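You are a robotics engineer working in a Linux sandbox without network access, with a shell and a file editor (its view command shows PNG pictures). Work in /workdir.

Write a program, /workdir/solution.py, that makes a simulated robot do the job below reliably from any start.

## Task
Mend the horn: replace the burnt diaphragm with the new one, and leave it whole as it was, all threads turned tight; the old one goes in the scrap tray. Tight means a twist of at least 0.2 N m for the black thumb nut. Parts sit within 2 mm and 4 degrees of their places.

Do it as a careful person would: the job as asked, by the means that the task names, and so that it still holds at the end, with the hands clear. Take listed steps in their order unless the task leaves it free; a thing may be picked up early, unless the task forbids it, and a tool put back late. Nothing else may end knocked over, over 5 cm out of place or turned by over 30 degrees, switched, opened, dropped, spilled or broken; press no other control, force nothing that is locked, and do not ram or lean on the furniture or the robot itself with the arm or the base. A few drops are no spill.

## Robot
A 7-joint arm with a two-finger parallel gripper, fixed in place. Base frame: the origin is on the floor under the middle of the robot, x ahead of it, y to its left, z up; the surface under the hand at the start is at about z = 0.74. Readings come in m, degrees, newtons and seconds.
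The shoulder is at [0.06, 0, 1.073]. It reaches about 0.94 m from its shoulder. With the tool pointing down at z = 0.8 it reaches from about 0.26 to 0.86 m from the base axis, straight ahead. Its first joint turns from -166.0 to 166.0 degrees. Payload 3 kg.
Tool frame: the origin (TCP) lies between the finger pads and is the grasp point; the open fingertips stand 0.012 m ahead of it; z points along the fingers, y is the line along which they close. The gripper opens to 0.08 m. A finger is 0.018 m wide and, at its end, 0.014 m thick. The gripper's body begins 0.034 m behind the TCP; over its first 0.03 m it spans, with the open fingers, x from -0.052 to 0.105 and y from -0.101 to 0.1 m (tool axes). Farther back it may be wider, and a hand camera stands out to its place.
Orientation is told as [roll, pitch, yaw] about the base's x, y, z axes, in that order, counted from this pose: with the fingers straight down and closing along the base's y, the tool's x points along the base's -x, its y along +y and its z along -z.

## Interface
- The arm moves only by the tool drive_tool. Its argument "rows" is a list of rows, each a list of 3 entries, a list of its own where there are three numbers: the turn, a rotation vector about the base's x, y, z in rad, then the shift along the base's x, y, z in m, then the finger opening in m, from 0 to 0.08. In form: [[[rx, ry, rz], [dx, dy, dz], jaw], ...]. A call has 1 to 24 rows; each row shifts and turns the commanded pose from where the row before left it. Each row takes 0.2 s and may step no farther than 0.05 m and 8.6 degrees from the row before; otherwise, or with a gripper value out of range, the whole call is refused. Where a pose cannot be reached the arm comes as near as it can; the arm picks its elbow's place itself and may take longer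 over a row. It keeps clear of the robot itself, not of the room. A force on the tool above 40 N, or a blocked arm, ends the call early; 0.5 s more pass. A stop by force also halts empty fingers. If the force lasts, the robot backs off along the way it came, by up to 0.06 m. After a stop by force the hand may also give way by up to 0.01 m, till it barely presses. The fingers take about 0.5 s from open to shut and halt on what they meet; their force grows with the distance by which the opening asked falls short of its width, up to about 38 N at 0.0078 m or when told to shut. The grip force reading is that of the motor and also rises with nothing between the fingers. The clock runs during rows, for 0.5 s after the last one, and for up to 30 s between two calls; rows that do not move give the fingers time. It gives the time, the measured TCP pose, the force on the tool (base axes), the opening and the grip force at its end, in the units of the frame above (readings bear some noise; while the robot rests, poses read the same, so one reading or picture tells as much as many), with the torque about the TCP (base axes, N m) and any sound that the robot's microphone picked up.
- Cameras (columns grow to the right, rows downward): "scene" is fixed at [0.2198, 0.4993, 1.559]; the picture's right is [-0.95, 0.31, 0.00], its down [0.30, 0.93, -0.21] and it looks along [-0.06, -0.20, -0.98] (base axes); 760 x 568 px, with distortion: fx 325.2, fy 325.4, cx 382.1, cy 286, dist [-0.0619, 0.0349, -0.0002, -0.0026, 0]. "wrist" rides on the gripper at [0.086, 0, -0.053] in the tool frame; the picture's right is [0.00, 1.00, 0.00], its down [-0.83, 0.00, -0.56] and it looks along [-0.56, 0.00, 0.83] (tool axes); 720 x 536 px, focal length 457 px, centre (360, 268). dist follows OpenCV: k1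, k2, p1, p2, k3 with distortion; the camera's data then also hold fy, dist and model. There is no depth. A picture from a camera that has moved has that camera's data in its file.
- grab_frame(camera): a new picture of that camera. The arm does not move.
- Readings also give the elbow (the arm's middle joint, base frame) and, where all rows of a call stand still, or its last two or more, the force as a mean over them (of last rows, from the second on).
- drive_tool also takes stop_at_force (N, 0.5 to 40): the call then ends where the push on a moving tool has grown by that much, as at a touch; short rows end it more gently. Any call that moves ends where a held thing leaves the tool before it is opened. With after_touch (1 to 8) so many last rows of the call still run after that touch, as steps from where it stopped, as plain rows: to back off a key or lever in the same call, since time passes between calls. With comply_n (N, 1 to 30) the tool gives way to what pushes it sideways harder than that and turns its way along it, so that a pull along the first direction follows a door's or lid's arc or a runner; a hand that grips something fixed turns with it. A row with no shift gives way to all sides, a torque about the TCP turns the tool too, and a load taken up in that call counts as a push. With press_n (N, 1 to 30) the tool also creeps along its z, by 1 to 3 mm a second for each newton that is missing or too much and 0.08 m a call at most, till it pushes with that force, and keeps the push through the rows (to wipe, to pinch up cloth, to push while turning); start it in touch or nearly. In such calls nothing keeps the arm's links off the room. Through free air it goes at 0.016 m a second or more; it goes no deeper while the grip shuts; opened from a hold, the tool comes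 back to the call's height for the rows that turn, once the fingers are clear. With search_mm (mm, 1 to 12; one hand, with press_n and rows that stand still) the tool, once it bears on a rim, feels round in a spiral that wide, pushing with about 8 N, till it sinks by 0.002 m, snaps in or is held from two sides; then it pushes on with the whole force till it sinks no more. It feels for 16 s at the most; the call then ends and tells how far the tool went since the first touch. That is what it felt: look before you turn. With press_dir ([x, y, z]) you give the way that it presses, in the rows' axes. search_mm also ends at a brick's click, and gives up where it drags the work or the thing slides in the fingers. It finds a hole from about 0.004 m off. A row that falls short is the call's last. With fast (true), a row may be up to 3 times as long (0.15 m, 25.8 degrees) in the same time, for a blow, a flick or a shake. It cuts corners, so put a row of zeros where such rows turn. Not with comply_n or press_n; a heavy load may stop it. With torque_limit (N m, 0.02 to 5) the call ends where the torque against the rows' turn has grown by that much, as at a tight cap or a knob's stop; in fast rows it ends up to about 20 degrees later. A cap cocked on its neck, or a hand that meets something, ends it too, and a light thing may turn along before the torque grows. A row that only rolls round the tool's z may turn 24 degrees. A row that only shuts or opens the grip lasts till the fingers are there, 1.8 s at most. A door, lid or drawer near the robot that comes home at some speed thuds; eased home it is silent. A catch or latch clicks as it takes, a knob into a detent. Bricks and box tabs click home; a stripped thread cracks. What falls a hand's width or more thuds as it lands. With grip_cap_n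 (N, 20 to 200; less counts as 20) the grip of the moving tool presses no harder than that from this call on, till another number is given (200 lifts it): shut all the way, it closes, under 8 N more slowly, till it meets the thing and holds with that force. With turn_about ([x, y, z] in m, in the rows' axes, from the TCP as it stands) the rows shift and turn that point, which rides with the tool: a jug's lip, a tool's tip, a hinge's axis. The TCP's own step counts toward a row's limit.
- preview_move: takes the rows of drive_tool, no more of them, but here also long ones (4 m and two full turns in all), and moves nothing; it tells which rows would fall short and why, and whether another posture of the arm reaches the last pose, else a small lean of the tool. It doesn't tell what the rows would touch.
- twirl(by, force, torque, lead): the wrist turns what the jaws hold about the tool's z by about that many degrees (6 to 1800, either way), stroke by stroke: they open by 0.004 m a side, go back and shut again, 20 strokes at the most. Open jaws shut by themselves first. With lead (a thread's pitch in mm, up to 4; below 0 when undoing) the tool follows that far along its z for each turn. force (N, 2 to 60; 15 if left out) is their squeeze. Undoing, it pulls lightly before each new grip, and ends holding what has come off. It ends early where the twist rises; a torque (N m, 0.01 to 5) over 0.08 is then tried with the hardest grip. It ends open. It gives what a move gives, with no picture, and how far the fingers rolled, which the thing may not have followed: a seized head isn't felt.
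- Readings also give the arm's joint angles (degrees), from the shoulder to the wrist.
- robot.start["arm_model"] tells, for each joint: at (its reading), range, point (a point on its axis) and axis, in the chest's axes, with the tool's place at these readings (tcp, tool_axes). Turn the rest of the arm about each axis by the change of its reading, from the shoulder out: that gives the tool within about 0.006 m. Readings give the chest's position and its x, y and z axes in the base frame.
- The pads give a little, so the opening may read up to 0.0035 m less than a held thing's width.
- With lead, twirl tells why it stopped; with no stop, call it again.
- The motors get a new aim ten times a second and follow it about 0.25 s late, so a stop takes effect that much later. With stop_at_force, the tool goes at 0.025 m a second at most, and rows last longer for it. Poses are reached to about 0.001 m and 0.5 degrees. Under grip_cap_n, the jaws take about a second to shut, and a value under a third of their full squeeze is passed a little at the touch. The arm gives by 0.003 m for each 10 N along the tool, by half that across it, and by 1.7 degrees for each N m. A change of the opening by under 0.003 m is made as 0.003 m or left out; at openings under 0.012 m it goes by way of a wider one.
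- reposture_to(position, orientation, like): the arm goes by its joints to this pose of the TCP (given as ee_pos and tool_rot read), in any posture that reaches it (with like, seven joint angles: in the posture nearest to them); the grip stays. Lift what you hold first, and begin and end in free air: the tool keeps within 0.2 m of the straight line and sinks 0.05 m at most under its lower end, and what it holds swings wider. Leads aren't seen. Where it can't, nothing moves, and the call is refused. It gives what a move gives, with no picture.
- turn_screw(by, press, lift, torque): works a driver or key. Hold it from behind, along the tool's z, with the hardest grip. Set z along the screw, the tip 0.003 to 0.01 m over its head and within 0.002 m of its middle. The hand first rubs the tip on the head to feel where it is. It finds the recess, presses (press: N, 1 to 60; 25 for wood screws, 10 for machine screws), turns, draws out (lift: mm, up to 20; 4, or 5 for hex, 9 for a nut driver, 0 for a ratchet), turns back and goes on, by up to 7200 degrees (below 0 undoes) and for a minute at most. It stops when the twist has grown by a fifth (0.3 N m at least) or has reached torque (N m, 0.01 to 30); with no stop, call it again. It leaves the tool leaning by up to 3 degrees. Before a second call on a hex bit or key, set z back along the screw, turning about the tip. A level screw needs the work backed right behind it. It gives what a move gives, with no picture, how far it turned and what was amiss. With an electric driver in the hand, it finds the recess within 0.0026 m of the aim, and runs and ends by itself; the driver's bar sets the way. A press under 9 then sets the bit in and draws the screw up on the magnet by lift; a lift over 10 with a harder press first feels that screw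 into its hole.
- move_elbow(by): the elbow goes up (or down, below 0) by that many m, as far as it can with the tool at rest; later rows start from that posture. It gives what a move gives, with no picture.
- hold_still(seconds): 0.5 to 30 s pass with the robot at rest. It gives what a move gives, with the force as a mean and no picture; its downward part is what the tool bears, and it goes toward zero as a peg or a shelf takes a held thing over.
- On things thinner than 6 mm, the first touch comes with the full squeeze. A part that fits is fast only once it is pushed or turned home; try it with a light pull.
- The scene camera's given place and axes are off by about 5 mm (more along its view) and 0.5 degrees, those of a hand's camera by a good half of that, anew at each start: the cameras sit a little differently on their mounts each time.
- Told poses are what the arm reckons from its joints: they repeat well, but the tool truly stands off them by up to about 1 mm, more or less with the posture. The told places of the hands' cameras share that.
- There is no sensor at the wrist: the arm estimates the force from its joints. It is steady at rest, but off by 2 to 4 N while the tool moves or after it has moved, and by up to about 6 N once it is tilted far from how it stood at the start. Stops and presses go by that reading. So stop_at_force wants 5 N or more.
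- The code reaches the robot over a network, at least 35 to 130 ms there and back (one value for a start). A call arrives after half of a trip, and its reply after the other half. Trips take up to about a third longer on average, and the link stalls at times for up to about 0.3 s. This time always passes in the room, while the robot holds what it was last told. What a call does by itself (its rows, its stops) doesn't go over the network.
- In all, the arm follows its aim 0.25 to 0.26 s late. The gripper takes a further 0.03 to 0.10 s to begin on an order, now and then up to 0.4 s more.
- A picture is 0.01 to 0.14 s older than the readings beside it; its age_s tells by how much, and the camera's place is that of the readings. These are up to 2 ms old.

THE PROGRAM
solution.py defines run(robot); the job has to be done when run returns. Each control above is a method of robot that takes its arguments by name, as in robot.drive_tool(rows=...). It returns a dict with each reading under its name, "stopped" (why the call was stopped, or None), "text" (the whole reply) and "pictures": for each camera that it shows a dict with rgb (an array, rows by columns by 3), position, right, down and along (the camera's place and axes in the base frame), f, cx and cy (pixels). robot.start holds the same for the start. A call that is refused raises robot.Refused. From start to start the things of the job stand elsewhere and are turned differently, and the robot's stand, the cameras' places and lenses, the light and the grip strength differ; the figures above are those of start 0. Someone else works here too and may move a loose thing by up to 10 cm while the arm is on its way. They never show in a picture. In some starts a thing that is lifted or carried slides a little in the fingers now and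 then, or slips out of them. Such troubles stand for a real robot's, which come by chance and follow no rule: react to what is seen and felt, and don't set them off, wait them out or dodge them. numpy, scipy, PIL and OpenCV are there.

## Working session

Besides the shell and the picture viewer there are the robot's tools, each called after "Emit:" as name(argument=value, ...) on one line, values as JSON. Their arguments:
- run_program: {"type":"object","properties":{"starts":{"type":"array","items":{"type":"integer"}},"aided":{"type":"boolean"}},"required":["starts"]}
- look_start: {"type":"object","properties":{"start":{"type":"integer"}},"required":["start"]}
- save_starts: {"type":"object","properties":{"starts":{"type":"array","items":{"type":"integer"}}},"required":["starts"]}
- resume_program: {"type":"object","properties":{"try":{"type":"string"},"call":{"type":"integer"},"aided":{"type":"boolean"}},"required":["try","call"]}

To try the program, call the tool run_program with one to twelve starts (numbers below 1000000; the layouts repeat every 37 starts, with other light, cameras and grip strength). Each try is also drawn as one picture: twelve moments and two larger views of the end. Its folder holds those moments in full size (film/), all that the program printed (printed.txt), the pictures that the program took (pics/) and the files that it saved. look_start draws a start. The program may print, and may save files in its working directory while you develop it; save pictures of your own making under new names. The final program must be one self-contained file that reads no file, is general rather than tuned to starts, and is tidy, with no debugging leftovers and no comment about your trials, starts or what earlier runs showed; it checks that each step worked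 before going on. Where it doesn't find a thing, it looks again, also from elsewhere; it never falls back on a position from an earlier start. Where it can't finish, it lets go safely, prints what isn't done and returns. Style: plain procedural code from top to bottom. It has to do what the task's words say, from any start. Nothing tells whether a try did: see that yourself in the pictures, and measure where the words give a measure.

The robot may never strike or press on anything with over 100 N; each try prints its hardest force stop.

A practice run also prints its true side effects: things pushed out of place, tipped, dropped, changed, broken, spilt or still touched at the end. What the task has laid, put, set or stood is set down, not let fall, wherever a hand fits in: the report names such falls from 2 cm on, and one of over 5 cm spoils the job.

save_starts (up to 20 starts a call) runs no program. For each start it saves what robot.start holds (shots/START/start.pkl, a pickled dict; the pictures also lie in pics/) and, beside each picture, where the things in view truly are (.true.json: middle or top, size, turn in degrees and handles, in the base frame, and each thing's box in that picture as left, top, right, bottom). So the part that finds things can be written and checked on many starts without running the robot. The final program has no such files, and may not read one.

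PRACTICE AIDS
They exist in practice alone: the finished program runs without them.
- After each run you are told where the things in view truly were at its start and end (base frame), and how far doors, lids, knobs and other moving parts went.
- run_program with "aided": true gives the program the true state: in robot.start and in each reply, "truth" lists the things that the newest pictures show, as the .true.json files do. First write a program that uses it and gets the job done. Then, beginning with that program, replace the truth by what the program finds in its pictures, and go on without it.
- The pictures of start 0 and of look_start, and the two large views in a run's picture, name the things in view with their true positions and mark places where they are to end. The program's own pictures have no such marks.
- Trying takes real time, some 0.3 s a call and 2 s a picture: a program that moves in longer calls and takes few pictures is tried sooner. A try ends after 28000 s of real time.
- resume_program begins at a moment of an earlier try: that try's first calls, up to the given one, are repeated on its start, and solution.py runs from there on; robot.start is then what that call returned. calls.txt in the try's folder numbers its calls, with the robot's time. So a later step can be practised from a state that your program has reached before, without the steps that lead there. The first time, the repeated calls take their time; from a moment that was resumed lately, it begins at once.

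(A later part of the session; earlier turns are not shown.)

```bash
cd /workdir; cat src/3_vision.py src/dbg.py; cat src/build.sh src/exp.sh
```

```text
# ---------------------------------------------------------------- seeing

def make_view(picture):
    """A camera model with the picture's colours and edges."""
    left, _, right = np.linalg.svd(np.array([picture[k] for k in ("right", "down", "along")]).T)
    log = np.log(picture["rgb"].astype(np.float32) + 12)
    smooth = cv2.GaussianBlur(log, (0, 0), 1.0)
    return SimpleNamespace(
        eye=np.array(picture["position"], float), axes=left @ right, dist=picture.get("dist"),
        focal=np.array([picture["f"], picture.get("fy", picture["f"])]),
        centre=np.array([picture["cx"], picture["cy"]]) - 0.5, log=log,
        dx=cv2.Sobel(smooth, -1, 1, 0, scale=1 / 8), dy=cv2.Sobel(smooth, -1, 0, 1, scale=1 / 8),
        clear=np.ones(log.shape[:2], np.uint8))


def corrected(view, error):
    """The view with its camera shifted and turned by six small numbers, in its own axes."""
    return SimpleNamespace(**{**vars(view), "eye": view.eye + view.axes @ error[:3],
                              "axes": view.axes @ turn(error[3:])})


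def project(view, points):
    q = (points - view.eye) @ view.axes
    flat = q[..., :2] / np.maximum(q[..., 2:], 1e-3)
    if view.dist is not None:
        k1, k2, p1, p2, k3 = view.dist
        x, y = np.moveaxis(np.clip(flat, -1.6, 1.6), -1, 0)
        r2 = x * x + y * y
        gain = 1 + r2 * (k1 + r2 * (k2 + r2 * k3))
        flat = np.stack([x * gain + 2 * p1 * x * y + p2 * (r2 + 2 * x * x),
                         y * gain + p1 * (r2 + 2 * y * y) + 2 * p2 * x * y], -1)
    return np.clip(flat * view.focal + view.centre, -5000, 5000)


def sample(image, pixels):
    """The image's values at a list or a grid of pixels; zero outside of it."""
    if pixels.ndim == 2:
        return sample(image, pixels[None])[0]
    return cv2.remap(image, pixels.astype(np.float32), None, cv2.INTER_LINEAR)


def hidden_by(view, solids):
    """The view with what lies behind these convex sets of points masked out."""
    clear = view.clear.copy()
    for points in solids:
        cv2.fillConvexPoly(clear, cv2.convexHull(project(view, points).astype(np.int32)), 0)
    return SimpleNamespace(**{**vars(view), "clear": clear})


def rim(radius, z, count=32):
    a = np.linspace(0, 2 * np.pi, count, endpoint=False)
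    return np.stack([radius * np.cos(a), radius * np.sin(a), np.full(count, z)], 1)


def wrist_view():
    """A new picture from the hand, placed by the tool's pose, with the fingers masked out."""
    picture = S.robot.grab_frame(camera="wrist")["pictures"]["wrist"]
    view = corrected(make_view({**picture, "position": S.pos + S.axes @ CAMERA}), S.camera)
    half = S.width / 2
    pad = [(half - 0.001, 0.014), (half + 0.016, 0.014), (half + 0.018, -0.011), (half - 0.001, -0.011)]
    link = [(half + 0.002, -0.008), (half + 0.018, -0.004), (half + 0.04, -0.034), (half + 0.012, -0.034)]
    fingers = [np.array([(x, side * y, z) for x in (-0.011, 0.011) for y, z in piece])
               for side in (-1, 1) for piece in (pad, link)]
    return hidden_by(view, [S.pos + points @ S.axes.T for points in fingers])


def past_held(view):
    """The view with the part in the hand masked out."""
    if S.held is None:
        return view
    pos, rot = S.pos + S.axes @ S.held_pos, S.axes @ S.held_rot
    radius, bottom, top = S.held.shape[0][2:5]
    points = np.vstack([rim(radius + 0.002, bottom - 0.002), rim(radius + 0.002, top + 0.002)])
    return hidden_by(view, [pos + points @ rot.T])


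def outline(shape, eye):
    """The points on a shape's edges that show from eye, with their tangents."""
    points, tangents = [], []
    for x, y, radius, bottom, top, edges in shape:
        for z in [z for edge, z in (("b", bottom), ("t", top)) if edge in edges]:
            ring = rim(radius, z, max(24, int(radius / 0.0003)))
            points.append(ring + [x, y, 0])
            tangents.append(np.cross(UP, ring) / radius)
        away = np.hypot(eye[0] - x, eye[1] - y)
        if "s" in edges and away > 1.2 * radius:
            levels = np.arange(bottom + 0.0015, top - 0.001, 0.0015)
            for side in (-1, 1):
                angle = azimuth(eye - [x, y, 0]) + side * np.arccos(radius / away)
                points.append([x, y, 0] + radius * heading(angle) + levels[:, None] * UP)
                tangents.append(np.tile(UP, (len(levels), 1)))
    points, tangents = np.vstack(points), np.vstack(tangents)
    ray = eye - points
    shows = np.ones(len(points), bool)
    for x, y, radius, bottom, top, _ in shape:
        if top > bottom:
            ends = (np.array([[bottom + 2e-4], [top - 2e-4]]) - points[:, 2]) / (ray[:, 2] + 1e-9)
            first, last = np.clip(np.sort(ends, axis=0), 0, 1)
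            off = points[:, :2] - [x, y]
            t = np.clip(-(off * ray[:, :2]).sum(1) / (ray[:, :2] ** 2).sum(1), first, last)
            miss = np.linalg.norm(off + t[:, None] * ray[:, :2], axis=1)
            shows &= (last <= first) | (miss > radius - 2e-4)
    return points[shows], tangents[shows]


def drawn(view, shape, pos, rot):
    """The points of a shape's outline that are in view, with their pixels and the outline's normals there."""
    points, tangents = outline(shape, (view.eye - pos) @ rot)
    pixels = project(view, pos + points @ rot.T)
    step = project(view, pos + (points + 1e-4 * tangents) @ rot.T) - pixels
    normals = step[:, ::-1] * [1, -1] / (np.linalg.norm(step, axis=1)[:, None] + 1e-9)
    seen = sample(view.clear, pixels) > 0
    return points[seen], pixels[seen], normals[seen]


def nearest_edges(view, pixels, normals, reach):
    """For each pixel, the best edge within reach along its normal, and how clear that edge is."""
    steps = np.arange(-reach - 1, reach + 1.01, 0.5)
    line = pixels[:, None] + steps[:, None] * normals[:, None]
    dx, dy = sample(view.dx, line), sample(view.dy, line)
    nx, ny = normals[:, None, :1], normals[:, None, 1:]
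    across, along = ((dx * nx + dy * ny) ** 2).mean(2), ((dy * nx - dx * ny) ** 2).mean(2)
    clarity = np.maximum(across - along, 0) / (across + along + 0.02 ** 2)
    power = np.sqrt(across)
    peak = (power[:, 2:-2] >= power[:, 1:-3]) & (power[:, 2:-2] >= power[:, 3:-1])
    merit = peak * (clarity * power ** 0.3 * np.exp(-0.5 * (steps / reach) ** 2))[:, 2:-2]
    i, j = np.arange(len(pixels)), merit.argmax(1) + 2
    before, top, after = power[i, j - 2], power[i, j], power[i, j + 2]
    fine = np.clip(0.5 * (after - before) / np.maximum(2 * top - before - after, 1e-6), -0.5, 0.5)
    return pixels + (steps[j] + fine)[:, None] * normals, clarity[i, j] * (merit.max(1) > 0)


def fit(views, shape, pos, rot, give, camera_give=0.0, pivot=0.0, reach=10):
    """Fit a shape's outline to pictures, starting from a pose.

    give tells how far the pose may be off: three shifts and three turns, in the shape's axes,
    about the point pivot over its underside. The score is the share of the outline that was seen.
    """
    give = np.concatenate([give, np.broadcast_to(camera_give, 6)])
    free = np.flatnonzero(give)

    def placed(x):
        new_rot = rot @ turn(x[3:6])
        return pos + rot @ (x[:3] + pivot * UP) - pivot * new_rot[:, 2], new_rot

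    def misses(x, matches):
        p, r = placed(x)
        return np.concatenate([((project(corrected(view, x[6:]), p + points @ r.T) - edges) * normals).sum(1)
                               for view, points, normals, edges, _ in matches])

    x = np.zeros(12)
    for span in (reach, 0.6 * reach, 0.4 * reach, 3, 2, 2):
        span = max(2, round(span))
        p, r = placed(x)
        matches = []
        for view in views:
            moved = corrected(view, x[6:])
            points, pixels, normals = drawn(moved, shape, p, r)
            if len(points) >= 20:
                matches.append((view, points, normals, *nearest_edges(moved, pixels, normals, span)))
        if not matches:
            return SimpleNamespace(pos=pos, rot=rot, camera=np.zeros(6), score=0.0, count=0)
        clarity = np.concatenate([match[4] for match in matches])
        miss = misses(x, matches)
        slopes = np.stack([misses(x + 1e-3 * give * (np.arange(12) == i), matches) - miss for i in free], 1) / 1e-3
        change = np.zeros(len(free))
        for _ in range(6):
            weight = 0.3 * clarity / (1 + ((miss + slopes @ change) / (0.3 * span)) ** 2)
            change = np.linalg.solve(slopes.T @ (weight[:, None] * slopes) + np.eye(len(free)),
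                                     -slopes.T @ (weight * miss) - x[free] / give[free])
        x[free] += change * give[free]
    p, r = placed(x)
    score = np.mean(clarity * (np.abs(misses(x, matches)) < 1.5))
    return SimpleNamespace(pos=p, rot=r, camera=x[6:], score=float(score), count=len(clarity))


def level_grid(centre, span, cell):
    """A square of points round centre, at its height; rows run along y, columns along x."""
    steps = np.arange(-round(span / cell), round(span / cell) + 1) * cell
    x, y = np.meshgrid(steps, steps)
    return centre + np.stack([x, y, 0 * x], -1)


def from_above(view, grid):
    """The picture's log colours at the grid's points, and where it shows them."""
    pixels = project(view, grid)
    return sample(view.log, pixels), sample(view.clear, pixels) > 0


def circle_votes(view, grid, cell, radius):
    """How well a level circle round each of the grid's points lies on edges."""
    colours, seen = from_above(view, grid)
    colours = cv2.GaussianBlur(colours, (0, 0), 0.7)
    seen = ndimage.binary_erosion(seen, iterations=3)
    dx, dy = cv2.Sobel(colours, -1, 1, 0, scale=1 / 8), cv2.Sobel(colours, -1, 0, 1, scale=1 / 8)
    weight = seen / ((dx * dx + dy * dy).mean(2) + 0.025 ** 2)
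    x, y, _ = np.moveaxis(level_grid(np.zeros(3), radius + 3 * cell, cell), -1, 0)
    ring = np.exp(-0.5 * ((np.hypot(x, y) - radius) / (0.7 * cell)) ** 2)
    ring, angle = ring / ring.sum(), 2 * np.arctan2(y, x)
    return (cv2.filter2D((dx * dx - dy * dy).mean(2) * weight, -1, ring * np.cos(angle))
            + cv2.filter2D((2 * dx * dy).mean(2) * weight, -1, ring * np.sin(angle)))


def peaks(votes, gap, count):
    """The indices of the highest local maxima, best first."""
    found = np.argwhere((votes == ndimage.maximum_filter(votes, 2 * gap + 1)) & (votes > 0))
    return sorted(map(tuple, found), key=lambda index: -votes[index])[:count]


def likely_poses(views, shape, centre, span, cell, count):
    """Upright poses within span of centre where the shape's top rims lie on edges, best first."""
    grid = level_grid(centre, span + shape[0][2] + 4 * cell, cell)
    rims = [(x, y, radius, top) for x, y, radius, _, top, edges in shape if "t" in edges and radius > 2 * cell]
    votes = {(radius, z): sum(circle_votes(view, grid + z * UP, cell, radius) for view in views)
             for radius, z in {r[2:] for r in rims}}
    yaws = np.arange(0, 120 if any(r[0] for r in rims) else 1, 4) * DEG
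    best, best_yaw = np.zeros(grid.shape[:2]), np.zeros(grid.shape[:2])
    for yaw in yaws:
        total = 0
        for x, y, radius, z in rims:
            shift = np.round(turn(yaw * UP) @ [x, y, 0] / cell).astype(int)
            total = total + np.roll(votes[radius, z], (-shift[1], -shift[0]), (0, 1)) * radius ** 0.3
        best_yaw[total > best] = yaw
        best = np.maximum(best, total)
    best[apart(grid, centre) > span] = 0
    return [(grid[i], turn(best_yaw[i] * UP)) for i in peaks(best, round(0.012 / cell), count)]


def best_fits(views, shape, poses, shifts, give, pivot):
    """Try each pose at each shift, and fit the shape from the few that lie best on edges."""
    grains, starts = [], []
    for view in views:
        xx, yy, xy = (view.dx ** 2).mean(2), (view.dy ** 2).mean(2), (view.dx * view.dy).mean(2)
        grains.append(cv2.GaussianBlur(np.dstack([xx - yy, 2 * xy]) / (xx + yy + 0.02 ** 2)[..., None], (0, 0), 1.2))
    for pos, rot in poses:
        votes = np.zeros(len(shifts))
        for view, grain in zip(views, grains):
            _, pixels, normals = drawn(view, shape, pos, rot)
            if len(pixels) >= 20:
                moves = project(view, pos + shifts) - project(view, pos)
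                x, y = normals[::3].T
                along = sample(grain, pixels[::3] + moves[:, None]) * np.stack([x * x - y * y, 2 * x * y], 1)
                votes += along.sum(2).mean(1)
        starts.append((votes.max(), pos + shifts[votes.argmax()], rot))
    starts.sort(key=lambda start: -start[0])
    return [fit(views, shape, pos, rot, give, pivot=pivot, reach=4) for _, pos, rot in starts[:4 * len(views)]]


def raised(shape, offset):
    return [(x + offset[0], y + offset[1], radius, bottom + offset[2], top + offset[2], edges)
            for x, y, radius, bottom, top, edges in shape]


import pickle,os
LOG=open('log.txt','w')
def note(*a):
    out=[]
    for v in a:
        if isinstance(v,dict) and 'ee_pos' in v:
            snd=[l for l in v['text'].split('\n') if 'sound' in l or 'heard' in l]
            out.append('t%.1f p%s r%s F%s T%s w%.4f g%.0f J%s %s %s'%(v['time'],v['ee_pos'],v['tool_rot'],v['contact_force'],v['ft_torque'],v['gripper_width'],v['finger_force'],[int(j) for j in v['joint angles']],v['stopped'] or '',snd or ''))
        elif isinstance(v,np.ndarray): out.append(str(np.round(v,4).tolist()))
        elif isinstance(v,float): out.append('%.4g'%v)
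        else: out.append(str(v))
    line=' '.join(out); LOG.write(line+'\n'); LOG.flush()
    if line.startswith('=='): dump_state()
D=SimpleNamespace(calls=0,dumps=0,truth=[],fault=None)
def pack():
    d={k:v for k,v in vars(S).items() if k not in ('robot','reading','nuts','cover','old','new','parts','held')}
    return dict(S=d,parts=[dict(vars(p)) for p in S.parts],held=None if S.held is None else [p is S.held for p in S.parts].index(True))
def unpack(st):
    vars(S).update(st['S'])
    for p,q in zip(S.parts,st['parts']): vars(p).update({k:v for k,v in q.items() if k in ('pos','rot','spot','mounted','lost','strokes')})
    S.held=None if st['held'] is None else S.parts[st['held']]
def dump_state():
    pickle.dump(pack(),open('state_%d.pkl'%D.calls,'wb')); LOG.write(' state call %d\n'%D.calls)
def hook(robot):
    grab=robot.grab_frame; cnt=[0]; PICS=[]
    def g(camera):
        r=grab(camera=camera); cnt[0]+=1; D.calls+=1
        note("    PIC",cnt[0],'held',S.held and S.held.name)
        T=[t for t in r.get('truth',[]) if 'centre' in t and t['name'] in ('horn driver','driver cover','black thumb nut','diaphragm','burnt diaphragm','scrap tray')]
        D.truth=T
        if T: note('      truth',' '.join('%s%s y%d t%d;'%(t['name'].split()[-1 if 'horn' not in t['name'] and 'burnt' not in t['name'] else 0][:4],t['centre'],t['yaw'],t['tilt']) for t in T))
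        PICS.append(dict(ee=(S.reading['ee_pos'],S.reading['tool_rot']),cam=S.camera,width=S.width,held=S.held and (S.held.name,S.held_pos,S.held_rot),truth=T,horn=(getattr(S,'horn_pos',None),getattr(S,'horn_rot',None)),mounted=[p.mounted for p in S.parts],pos=[p.pos for p in S.parts],rot=[p.rot for p in S.parts],bench=S.bench,tray=(S.tray_pos,getattr(S,'tray_yaw',0))))
        pickle.dump(PICS,open('pics.pkl','wb'))
        return r
    def counted(k):
        def f(**kw):
            if k=='drive_tool' and D.fault: kw=D.fault(kw)
            r=getattr(robot,k)(**kw); D.calls+=1; return r
        return f
    class W:
        def __getattr__(s,k): return g if k=='grab_frame' else counted(k) if k in ('drive_tool','twirl','move_elbow','reposture_to','hold_still','preview_move') else getattr(robot,k)
    S.robot=W()
cd /workdir/src; cat 1_head.py dbg.py 2_motion.py 3_vision.py 4_scene.py 5_parts.py 6_main.py > ../solution.py; python3 -m py_compile ../solution.py
cd /workdir/src; python3 - "$1" <<'P'
import sys
s=''.join(open(f).read() for f in '1_head.py dbg.py 2_motion.py 3_vision.py 4_scene.py 5_parts.py 6_main.py'.split())
s=s.replace('    hook(robot)\n','    hook(robot)\n    if experiment(): return\n')
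open('../solution.py','w').write(s+'\n\n'+open('/workdir/dev/'+sys.argv[1]).read())
P
python3 -m py_compile ../solution.py
```

```bash
cd /workdir; cat src/4_scene.py src/6_main.py
```

```text
# ---------------------------------------------------------------- the horn, the bench and the tray

def horn_shape():
    """The horn with what is mounted on it."""
    if S.cover.mounted:
        shape, stud_foot = BODY + raised([COVER[0][:5] + ("t",), COVER[1]], S.cover.seat), COVER_TOP
    else:
        middle = raised(RING, S.new.seat) if S.old.mounted or S.new.mounted else BOSS
        shape, stud_foot = BODY + PLATE_RIM + middle, PLATE
    for nut in S.nuts:
        stud = [(*nut.seat[:2], 0.003, stud_foot, STUD_TOP - 0.001, "ts")]
        shape = shape + (raised(NUT, nut.seat) if nut.mounted else stud)
    return shape


def seat_of(part):
    return S.horn_pos + S.horn_rot @ part.seat


def like_turn(rot, near):
    """Of the three like turns of a thing with three studs or holes, the one nearest to near."""
    return rot @ turn(120 * DEG * np.round(wrap(azimuth(near[:, 0]) - azimuth(rot[:, 0])) / (120 * DEG)) * UP)


def search_horn(views, centre, span, cell, give):
    shape = horn_shape()
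    fits = [fit(views, shape, pos, rot, give, pivot=COVER_TOP, reach=reach)
            for pos, rot in likely_poses(views, shape, centre, span, cell, 3) for reach in (10, 20)]
    return max([f for f in fits if f.score > 0.45 and f.count > 200], key=lambda f: f.score, default=None)


def see_horn(view):
    """Update the horn's pose from a close picture; if it has been moved, find it again."""
    give = [0.002, 0.002, 0.001, 0.2 * DEG, 0.2 * DEG, 2 * DEG]
    found = fit([past_held(view)], horn_shape(), S.horn_pos, S.horn_rot, give, pivot=COVER_TOP)
    note("  horn", found.score, found.count, (found.pos + COVER_TOP * found.rot[:, 2] - COVER_TOP * UP - S.horn_pos) * 1e3)
    moved = found.score < 0.45
    for side in (0, 50, -40):
        if found is not None and found.score >= 0.45:
            break
        view = look_at(S.horn_pos + 0.06 * UP, 0.36, bearing(S.horn_pos) + side * DEG)
        found = search_horn([past_held(view)], S.horn_pos, 0.15, 0.0015, give)
    if found is None:
        raise Trouble("the horn is not to be seen")
    S.horn_pos = at_height(found.pos + COVER_TOP * found.rot[:, 2], S.bench)
    S.horn_rot = like_turn(turn(azimuth(found.rot[:, 0]) * UP), S.horn_rot)
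    if moved:
        raise Trouble("the horn had to be looked for again")


def overview(angle, out=0.52):
    """A picture of the bench from high up, at this bearing and this far out."""
    travel(at_height(SHOULDER + out * heading(angle), S.bench + 0.39), angle, pitched(angle, 8 * DEG))
    return wrist_view()


def find_horn():
    """Look with the hand where the fixed camera suggests the horn, else all round."""
    scene = make_view(S.robot.start["pictures"]["scene"])
    guesses = likely_poses([scene], horn_shape(), at_height(SHOULDER, S.bench), 0.9, 0.003, 2)
    angles = [bearing(pos) for pos, _ in guesses] + [a * DEG for a in (50, 85, 15, -20, -55, -90)]
    for angle in angles:
        found = search_horn([overview(angle)], at_height(SHOULDER + 0.65 * heading(angle), S.bench),
                            0.35, 0.002, [0.005, 0.005, 0.01, 0, 0, 5 * DEG])
        if found is not None:
            S.horn_pos, S.horn_rot = at_height(found.pos, S.bench), found.rot
            return
    raise Trouble("the horn was not found")


def calibrate():
    """Look at the horn from four sides and touch its peg: that gives its pose, the bench's height
    and how the hand's camera sits on its mount. Returns the pictures."""
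    views, terms, places = [], [], []
    for side in (180, 100, 20, -60):
        view = look_at(S.horn_pos + 0.125 * UP, 0.17, bearing(S.horn_pos) + side * DEG)
        found = search_horn([view], S.horn_pos, 0.03, 0.0015, [0.01, 0.01, 0.01, 0, 0, 5 * DEG])
        note("  calibration view", found and found.score, found and found.pos)
        if found is not None:
            views.append(view)
            terms.append(np.hstack([np.eye(3)[:, :2], -view.axes]))
            places.append(found.pos)
            rot = found.rot
    if len(views) < 3:
        raise Trouble("the horn is not where it was seen")
    guess = np.linalg.lstsq(np.vstack(terms), np.concatenate(np.array(places) - S.bench * UP), rcond=None)[0]
    peg = at_height(guess, S.bench + PEG_TOP + FINGERTIP)
    travel(peg + 0.025 * UP, bearing(peg), jaw=0.0)
    if not feel_to(peg - 0.02 * UP) or abs(S.pos[2] - peg[2]) > 0.015:
        raise Trouble("the cover's peg was not felt")
    higher = S.pos[2] - peg[2]
    S.bench += higher
    move(S.pos + 0.03 * UP)
    rough = np.concatenate([guess[2:] + higher * views[0].axes[2], np.zeros(3)])
    views = [corrected(view, rough) for view in views]
    found = fit(views, horn_shape(), at_height(guess, S.bench), rot, [0.003, 0.003, 0, 0, 0, 2 * DEG],
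                [0.003] * 3 + [0.4 * DEG] * 3)
    note("calibrated", found.score, found.pos, (rough + found.camera) * 1e3)
    if found.score < 0.55:
        raise Trouble("the pictures of the horn do not agree")
    S.horn_pos, S.horn_rot, S.camera = found.pos, found.rot, S.camera + rough + found.camera
    return [corrected(view, found.camera) for view in views]


def past_horn(view):
    """The view with the horn and the part in the hand masked out."""
    flare = np.vstack([rim(0.092, 0), rim(0.06, 0.05)])
    body = np.vstack([rim(0.064, 0.02), rim(0.064, PEG_TOP)])
    return hidden_by(past_held(view), [S.horn_pos + flare, S.horn_pos + body])


def map_bench(views):
    """Mark where the bench is bare, and where leaflets or the speaker beyond the tray stand up from it."""
    cell = 0.004
    grid = level_grid(S.horn_pos, 0.52, cell)
    ring = np.abs(apart(grid, S.horn_pos) - 0.13) < 0.035
    layers = []
    for view in views:
        colours, seen = from_above(past_horn(view), grid)
        red, green, blue = np.moveaxis(cv2.GaussianBlur(colours, (0, 0), 0.8), -1, 0)
        layers.append((np.stack([green, red - blue, green - (red + blue) / 2], -1),
                       ndimage.binary_erosion(seen, iterations=2)))
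    usual = np.median(np.vstack([tones[seen & ring] for tones, seen in layers]), axis=0)
    bare, paper, wood = np.zeros((3, *ring.shape), bool)
    for tones, seen in layers:
        light, warm, tint = np.moveaxis(tones - usual, -1, 0)
        plain = (np.abs(warm) < 0.055) & (np.abs(tint) < 0.04) & (np.hypot(*np.gradient(light)) < 0.06)
        labels, _ = ndimage.label(ndimage.binary_opening(seen & plain))
        bare |= np.isin(labels, labels[(ring | bare) & (labels > 0)])
        paper |= ndimage.binary_opening(seen & (light > 0.2) & (warm > 0.05) & (warm < 0.19))
        wood |= ndimage.binary_opening(seen & (light > 0.15) & (warm >= 0.19) & (tint > -0.04), iterations=2)
    S.grid, S.cell, S.bare = grid, cell, bare
    beside = ndimage.binary_dilation(bare, iterations=7) & ~ndimage.binary_dilation(bare)
    speaker = wood & (apart(grid, S.tray_pos) < apart(grid, S.horn_pos))
    S.tall = np.vstack([walls(grid[paper & ~wood & beside][::3], 0.16, 0.03),
                        walls(grid[speaker & beside][::2], 0.095, 0.03)])


def see_tray(view):
    """Update the tray's pose if the picture shows all of it."""
    grid = level_grid(at_height(S.horn_pos, S.bench), 0.5, 0.002)
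    footprint = np.ones(grid.shape[:2], bool)
    for z in (0.0, TRAY_RIM):
        colours, seen = from_above(past_held(view), grid + z * UP)
        blue = ndimage.binary_opening(seen & (colours[..., 2] - colours[..., 0] > 0.45), iterations=2)
        labels, count = ndimage.label(blue)
        if count == 0:
            return False
        cells = np.argwhere(labels == np.bincount(labels[blue]).argmax())[:, ::-1]
        footprint &= cv2.fillConvexPoly(np.zeros(blue.shape, np.uint8), cv2.convexHull(cells.astype(np.int32)), 1) > 0
    if footprint.sum() < 100:
        return False
    centre, sides, angle = cv2.minAreaRect(grid[footprint][:, :2].astype(np.float32))
    note("  tray", np.array(centre), np.array(sides), angle)
    if np.abs(np.sort(sides)[::-1] - TRAY_SIZE).max() > 0.012:
        return False
    S.tray_pos, S.tray_yaw = at_height(centre, S.bench), (angle + 90 * (sides[1] > sides[0])) * DEG
    return True


def find_tray():
    """Look for the tray where it was, then all round; returns the picture that shows it."""
    yaws = [] if S.tray_pos is None else [bearing(S.tray_pos) + side * DEG for side in (0, 50, -50)]
    for view in chain((look_at(S.tray_pos + 0.08 * heading(yaw), 0.46, yaw) for yaw in yaws),
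                      (overview(bearing(S.horn_pos) + side * DEG) for side in (22, 0, 44, -22, -44))):
        if see_tray(view):
            return view
    raise Trouble("the scrap tray was not found")


def in_tray(point, margin=0.0):
    return S.tray_pos is not None and bool(np.all(
        np.abs(((point - S.tray_pos) @ turn(S.tray_yaw * UP))[:2]) < np.array(TRAY_SIZE) / 2 - margin))


# ---------------------------------------------------------------- room for the hand

def loose_parts(but):
    return [p for p in S.parts if p is not but and p is not S.held and not p.mounted and p.pos is not None]


def walls(points, height, step):
    return np.vstack([points + z * UP for z in np.arange(height, 0, -step)])


def obstacles(part):
    """Points on the known things round about, but for this part."""
    horn = [(0, 0, 0.088, 0, 0.008), (0, 0, 0.07, 0, 0.02), (0, 0, 0.058, 0, PLATE)]
    horn += [(x, y, 0.003, PLATE, STUD_TOP) for x, y in STUDS]
    horn += [c[:5] for p in S.parts if p.mounted and p is not part for c in raised(p.shape, p.seat)]
    solids = [(S.horn_pos, S.horn_rot, c) for c in horn]
    solids += [(p.pos, p.rot, c[:5]) for p in loose_parts(part) for c in p.shape]
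    points = [pos + walls(rim(radius, bottom, int(radius / 0.0015) + 6) + [x, y, 0], top - bottom, 0.01) @ rot.T
              for pos, rot, (x, y, radius, bottom, top) in solids if top > bottom]
    if S.tray_pos is not None:
        edge = rim(1, 0, 80)
        edge = edge / np.abs(edge).max(1, keepdims=True) * [TRAY_SIZE[0] / 2 - 0.003, TRAY_SIZE[1] / 2 - 0.003, 0]
        points.append(S.tray_pos + walls(edge, TRAY_RIM, 0.01) @ turn(S.tray_yaw * UP).T)
    return np.vstack(points)


def hand_boxes(opening):
    """The hand as boxes (low corner, high corner) in the tool frame; the fingers come last."""
    half = opening / 2
    return np.array([[(-0.052, -0.101, -0.13), (0.052, 0.101, -0.034)],
                     [(0.0, -0.05, -0.11), (0.106, 0.05, -0.034)],
                     [(-0.09, -0.05, -0.28), (0.05, 0.05, -0.11)],
                     [(-0.011, half + 0.005, -0.034), (0.011, half + 0.03, -0.012)],
                     [(-0.011, -half - 0.03, -0.034), (0.011, -half - 0.005, -0.012)],
                     [(-0.009, half, -0.034), (0.009, half + 0.014, FINGERTIP)],
                     [(-0.009, -half - 0.014, -0.034), (0.009, -half, FINGERTIP)]])


def gaps(points, boxes):
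    """Each box's distance from the nearest of the points; below zero if one is inside."""
    if len(points) == 0:
        return np.ones(len(boxes))
    out = np.maximum(boxes[:, None, 0] - points, points - boxes[:, None, 1])
    return (np.linalg.norm(np.maximum(out, 0), axis=2) + np.minimum(out.max(2), 0)).min(1)


def plan_hand(part, opening, options, sweep=None):
    """The best way for the hand among options (cost, floor, TCP, yaw, pitch), or None if none fits.

    Lack of room adds to the cost, and so does being like a way that has failed. With sweep, the
    hand needs room to move by that much as well.
    """
    boxes, known, best = hand_boxes(opening), obstacles(part), None
    if sweep is not None:
        known = np.vstack([known - share * sweep for share in (0, 0.33, 0.67, 1)])
    for cost, floor, pos, yaw, pitch in sorted(options, key=lambda option: option[0]):
        if best is not None and cost > best.cost:
            break
        axes = tool_axes(yaw, pitched(yaw, pitch))
        if (pos + HAND_CORNERS @ axes.T)[:, 2].min() < floor[2] + 0.004:
            continue
        arm, plain_roll = arm_at(pos, axes), bearing(pos) - yaw
        if (arm.spare < 0.004 or arm.bend < 3 * DEG < abs(pitch)
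                or not -195 * DEG < plain_roll + wrap(arm.roll - plain_roll) < 100 * DEG):
            continue
        rooms = []
        for points in (known, S.tall):
            points = points[(apart(points, pos) < 0.4) & (points[:, 2] > floor[2] + 0.003)]
            to_wrist = np.linalg.norm(points[:, None] - arm.points, axis=2).min(initial=1)
            rooms.append(np.append(gaps((points - pos) @ axes, boxes), to_wrist - WRIST_RADIUS))
        cost += (np.maximum(1 - np.array(rooms) / 0.025, 0) ** 2).sum(1) @ [1.0, 0.7]
        cost += 3 * sum(apart(way.pos, pos) < 0.03 and abs(way.yaw - yaw) < 25 * DEG
                        and abs(way.pitch - pitch) < 15 * DEG for way in S.failed)
        if rooms[0].min() > 0.001 and (best is None or cost < best.cost):
            best = SimpleNamespace(cost=cost, floor=floor, pos=pos, yaw=yaw, pitch=pitch)
    return best


def free_spots(part):
    """Bare places on the bench for a part, away from the edges and other things, each with a cost."""
    bare = S.bare.copy()
    for other in S.parts:
        for place in (other.spot, other.pos if other in loose_parts(part) else None):
            if other is not part and place is not None:
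                far = apart(place, SHOULDER) > 0.78
                bare &= apart(S.grid, place) > (0.17 if far else other.radius)
    room = ndimage.distance_transform_edt(bare) * S.cell - part.radius
    to_horn, to_robot = apart(S.grid, S.horn_pos), apart(S.grid, SHOULDER)
    merit = 3 * np.minimum(room, 0.05) + 2 * np.minimum(to_horn, 0.19) - 0.25 * to_horn
    merit[(room < 0.012) | (to_horn < 0.1 + part.radius) | (to_robot < 0.36) | (to_robot > 0.76)] = 0
    for point in S.tall[::30]:
        merit[apart(S.grid, point) < 0.12] *= 0.9
    spots = [(-10 * merit[index], at_height(S.grid[index], S.bench)) for index in peaks(merit, 3, 12)]
    if not spots:
        raise Trouble(f"there is no free place for the {part.name}")
    return spots


# ---------------------------------------------------------------- the job

def survey():
    """Find the horn, the bare bench, the tray and the new diaphragm."""
    set_jaw(0.0)
    find_horn()
    close_views = calibrate()
    wide_views = [overview(bearing(S.horn_pos) + side * DEG) for side in (-22, 2, 26)]
    if not any(see_tray(view) for view in wide_views[::-1]):
        find_tray()
    map_bench(wide_views + close_views)
    search_part(S.new, chain([(view, S.horn_pos, 0.45) for view in wide_views], search_views(S.new)))
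    S.cover.spot = free_spots(S.cover)[0][1]
    note("survey", S.tray_pos, S.new.pos, S.cover.spot)


def back_off():
    """After a step went wrong: free the fingers of anything fixed, and rise."""
    if S.held is None and S.jaw == 0.0 and S.width > 0.005:
        set_jaw(min(S.width + 0.01, 0.08))
    drive(path_to(at_height(S.pos, max(S.pos[2], S.bench + TRAVEL)), S.yaw, S.lean, 0.03) + [row()])
    raise_elbow()
    if abs(S.reading["joint angles"][2]) > 45:
        drive([row(shift=0.04 * UP)] * 4)
        yaw = bearing(S.pos) / DEG
        pos = at_height(SHOULDER + 0.55 * heading(yaw * DEG), S.bench + 0.4)
        take_reading(S.robot.reposture_to(position=list(pos), orientation=[0, 0, yaw], like=[yaw, 0, 0, 110, 0, 70, 0]))


def attempt(step, *arguments):
    """Do a step, beginning it anew when something goes wrong; every third time with a new grip."""
    for failures in range(9):
        try:
            if failures:
                back_off()
            if failures % 3 == 2 and S.held is not None:
                part = S.held
                park(part)
                part.lost = True
            return step(*arguments)
        except (Trouble, S.robot.Refused) as trouble:
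            print(f"Setback: {trouble}.")
            note(" TROUBLE", trouble)
    raise Trouble("a step keeps failing")


def withdraw():
    """Set down whatever is in the hand and take the hand away."""
    back_off()
    if S.held is not None:
        park(S.held)
    move(at_height(S.pos, max(S.pos[2], S.bench + 0.3)))


def run(robot):
    vars(S).update(robot=robot, held=None, camera=np.zeros(6), bench=0.74, jaw=0.08, tray_pos=None, failed=[])
    S.nuts = [new_part("thumb nut", NUT + COLLAR, 0.026, 0.0106, 0.015, 0.04, (x, y, COVER_TOP)) for x, y in STUDS]
    S.cover = new_part("cover", COVER, 0.017, 0.033, 0.037, 0.04, (0, 0, PLATE))
    S.old = new_part("burnt diaphragm", RING + DOME, 0.058, 0.006, 0.014, 0.076, (0, 0, PLATE))
    S.new = new_part("new diaphragm", RING + DOME, 0.058, 0.006, 0.014, 0.076, (0, 0, PLATE))
    S.new.mounted, S.new.lost = False, True
    S.parts = S.nuts + [S.cover, S.old, S.new]
    take_reading(robot.start)
    hook(robot)

    steps = [("look the bench over", survey)]
    steps += [(f"undo nut {i + 1}", take_off, nut) for i, nut in enumerate(S.nuts)]
    steps += [("lift the cover off", park, S.cover), ("scrap the burnt diaphragm", scrap, S.old),
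              ("seat the new diaphragm", mount, S.new), ("put the cover back", mount, S.cover)]
    steps += [(f"tighten nut {i + 1}", put_on, nut) for i, nut in enumerate(S.nuts)]
    steps += [("see that the burnt diaphragm is still in the tray", scrap, S.old)]
    try:
        while steps:
            note("==", steps[0][0], S.reading["time"])
            attempt(*steps[0][1:])
            steps.pop(0)
        print("The horn is mended.")
    except (Trouble, robot.Refused):
        print("Not done: " + "; ".join(step[0] for step in steps) + ".")
    try:
        attempt(withdraw)
    except (Trouble, robot.Refused):
        print("The hand could not be taken clear.")
```

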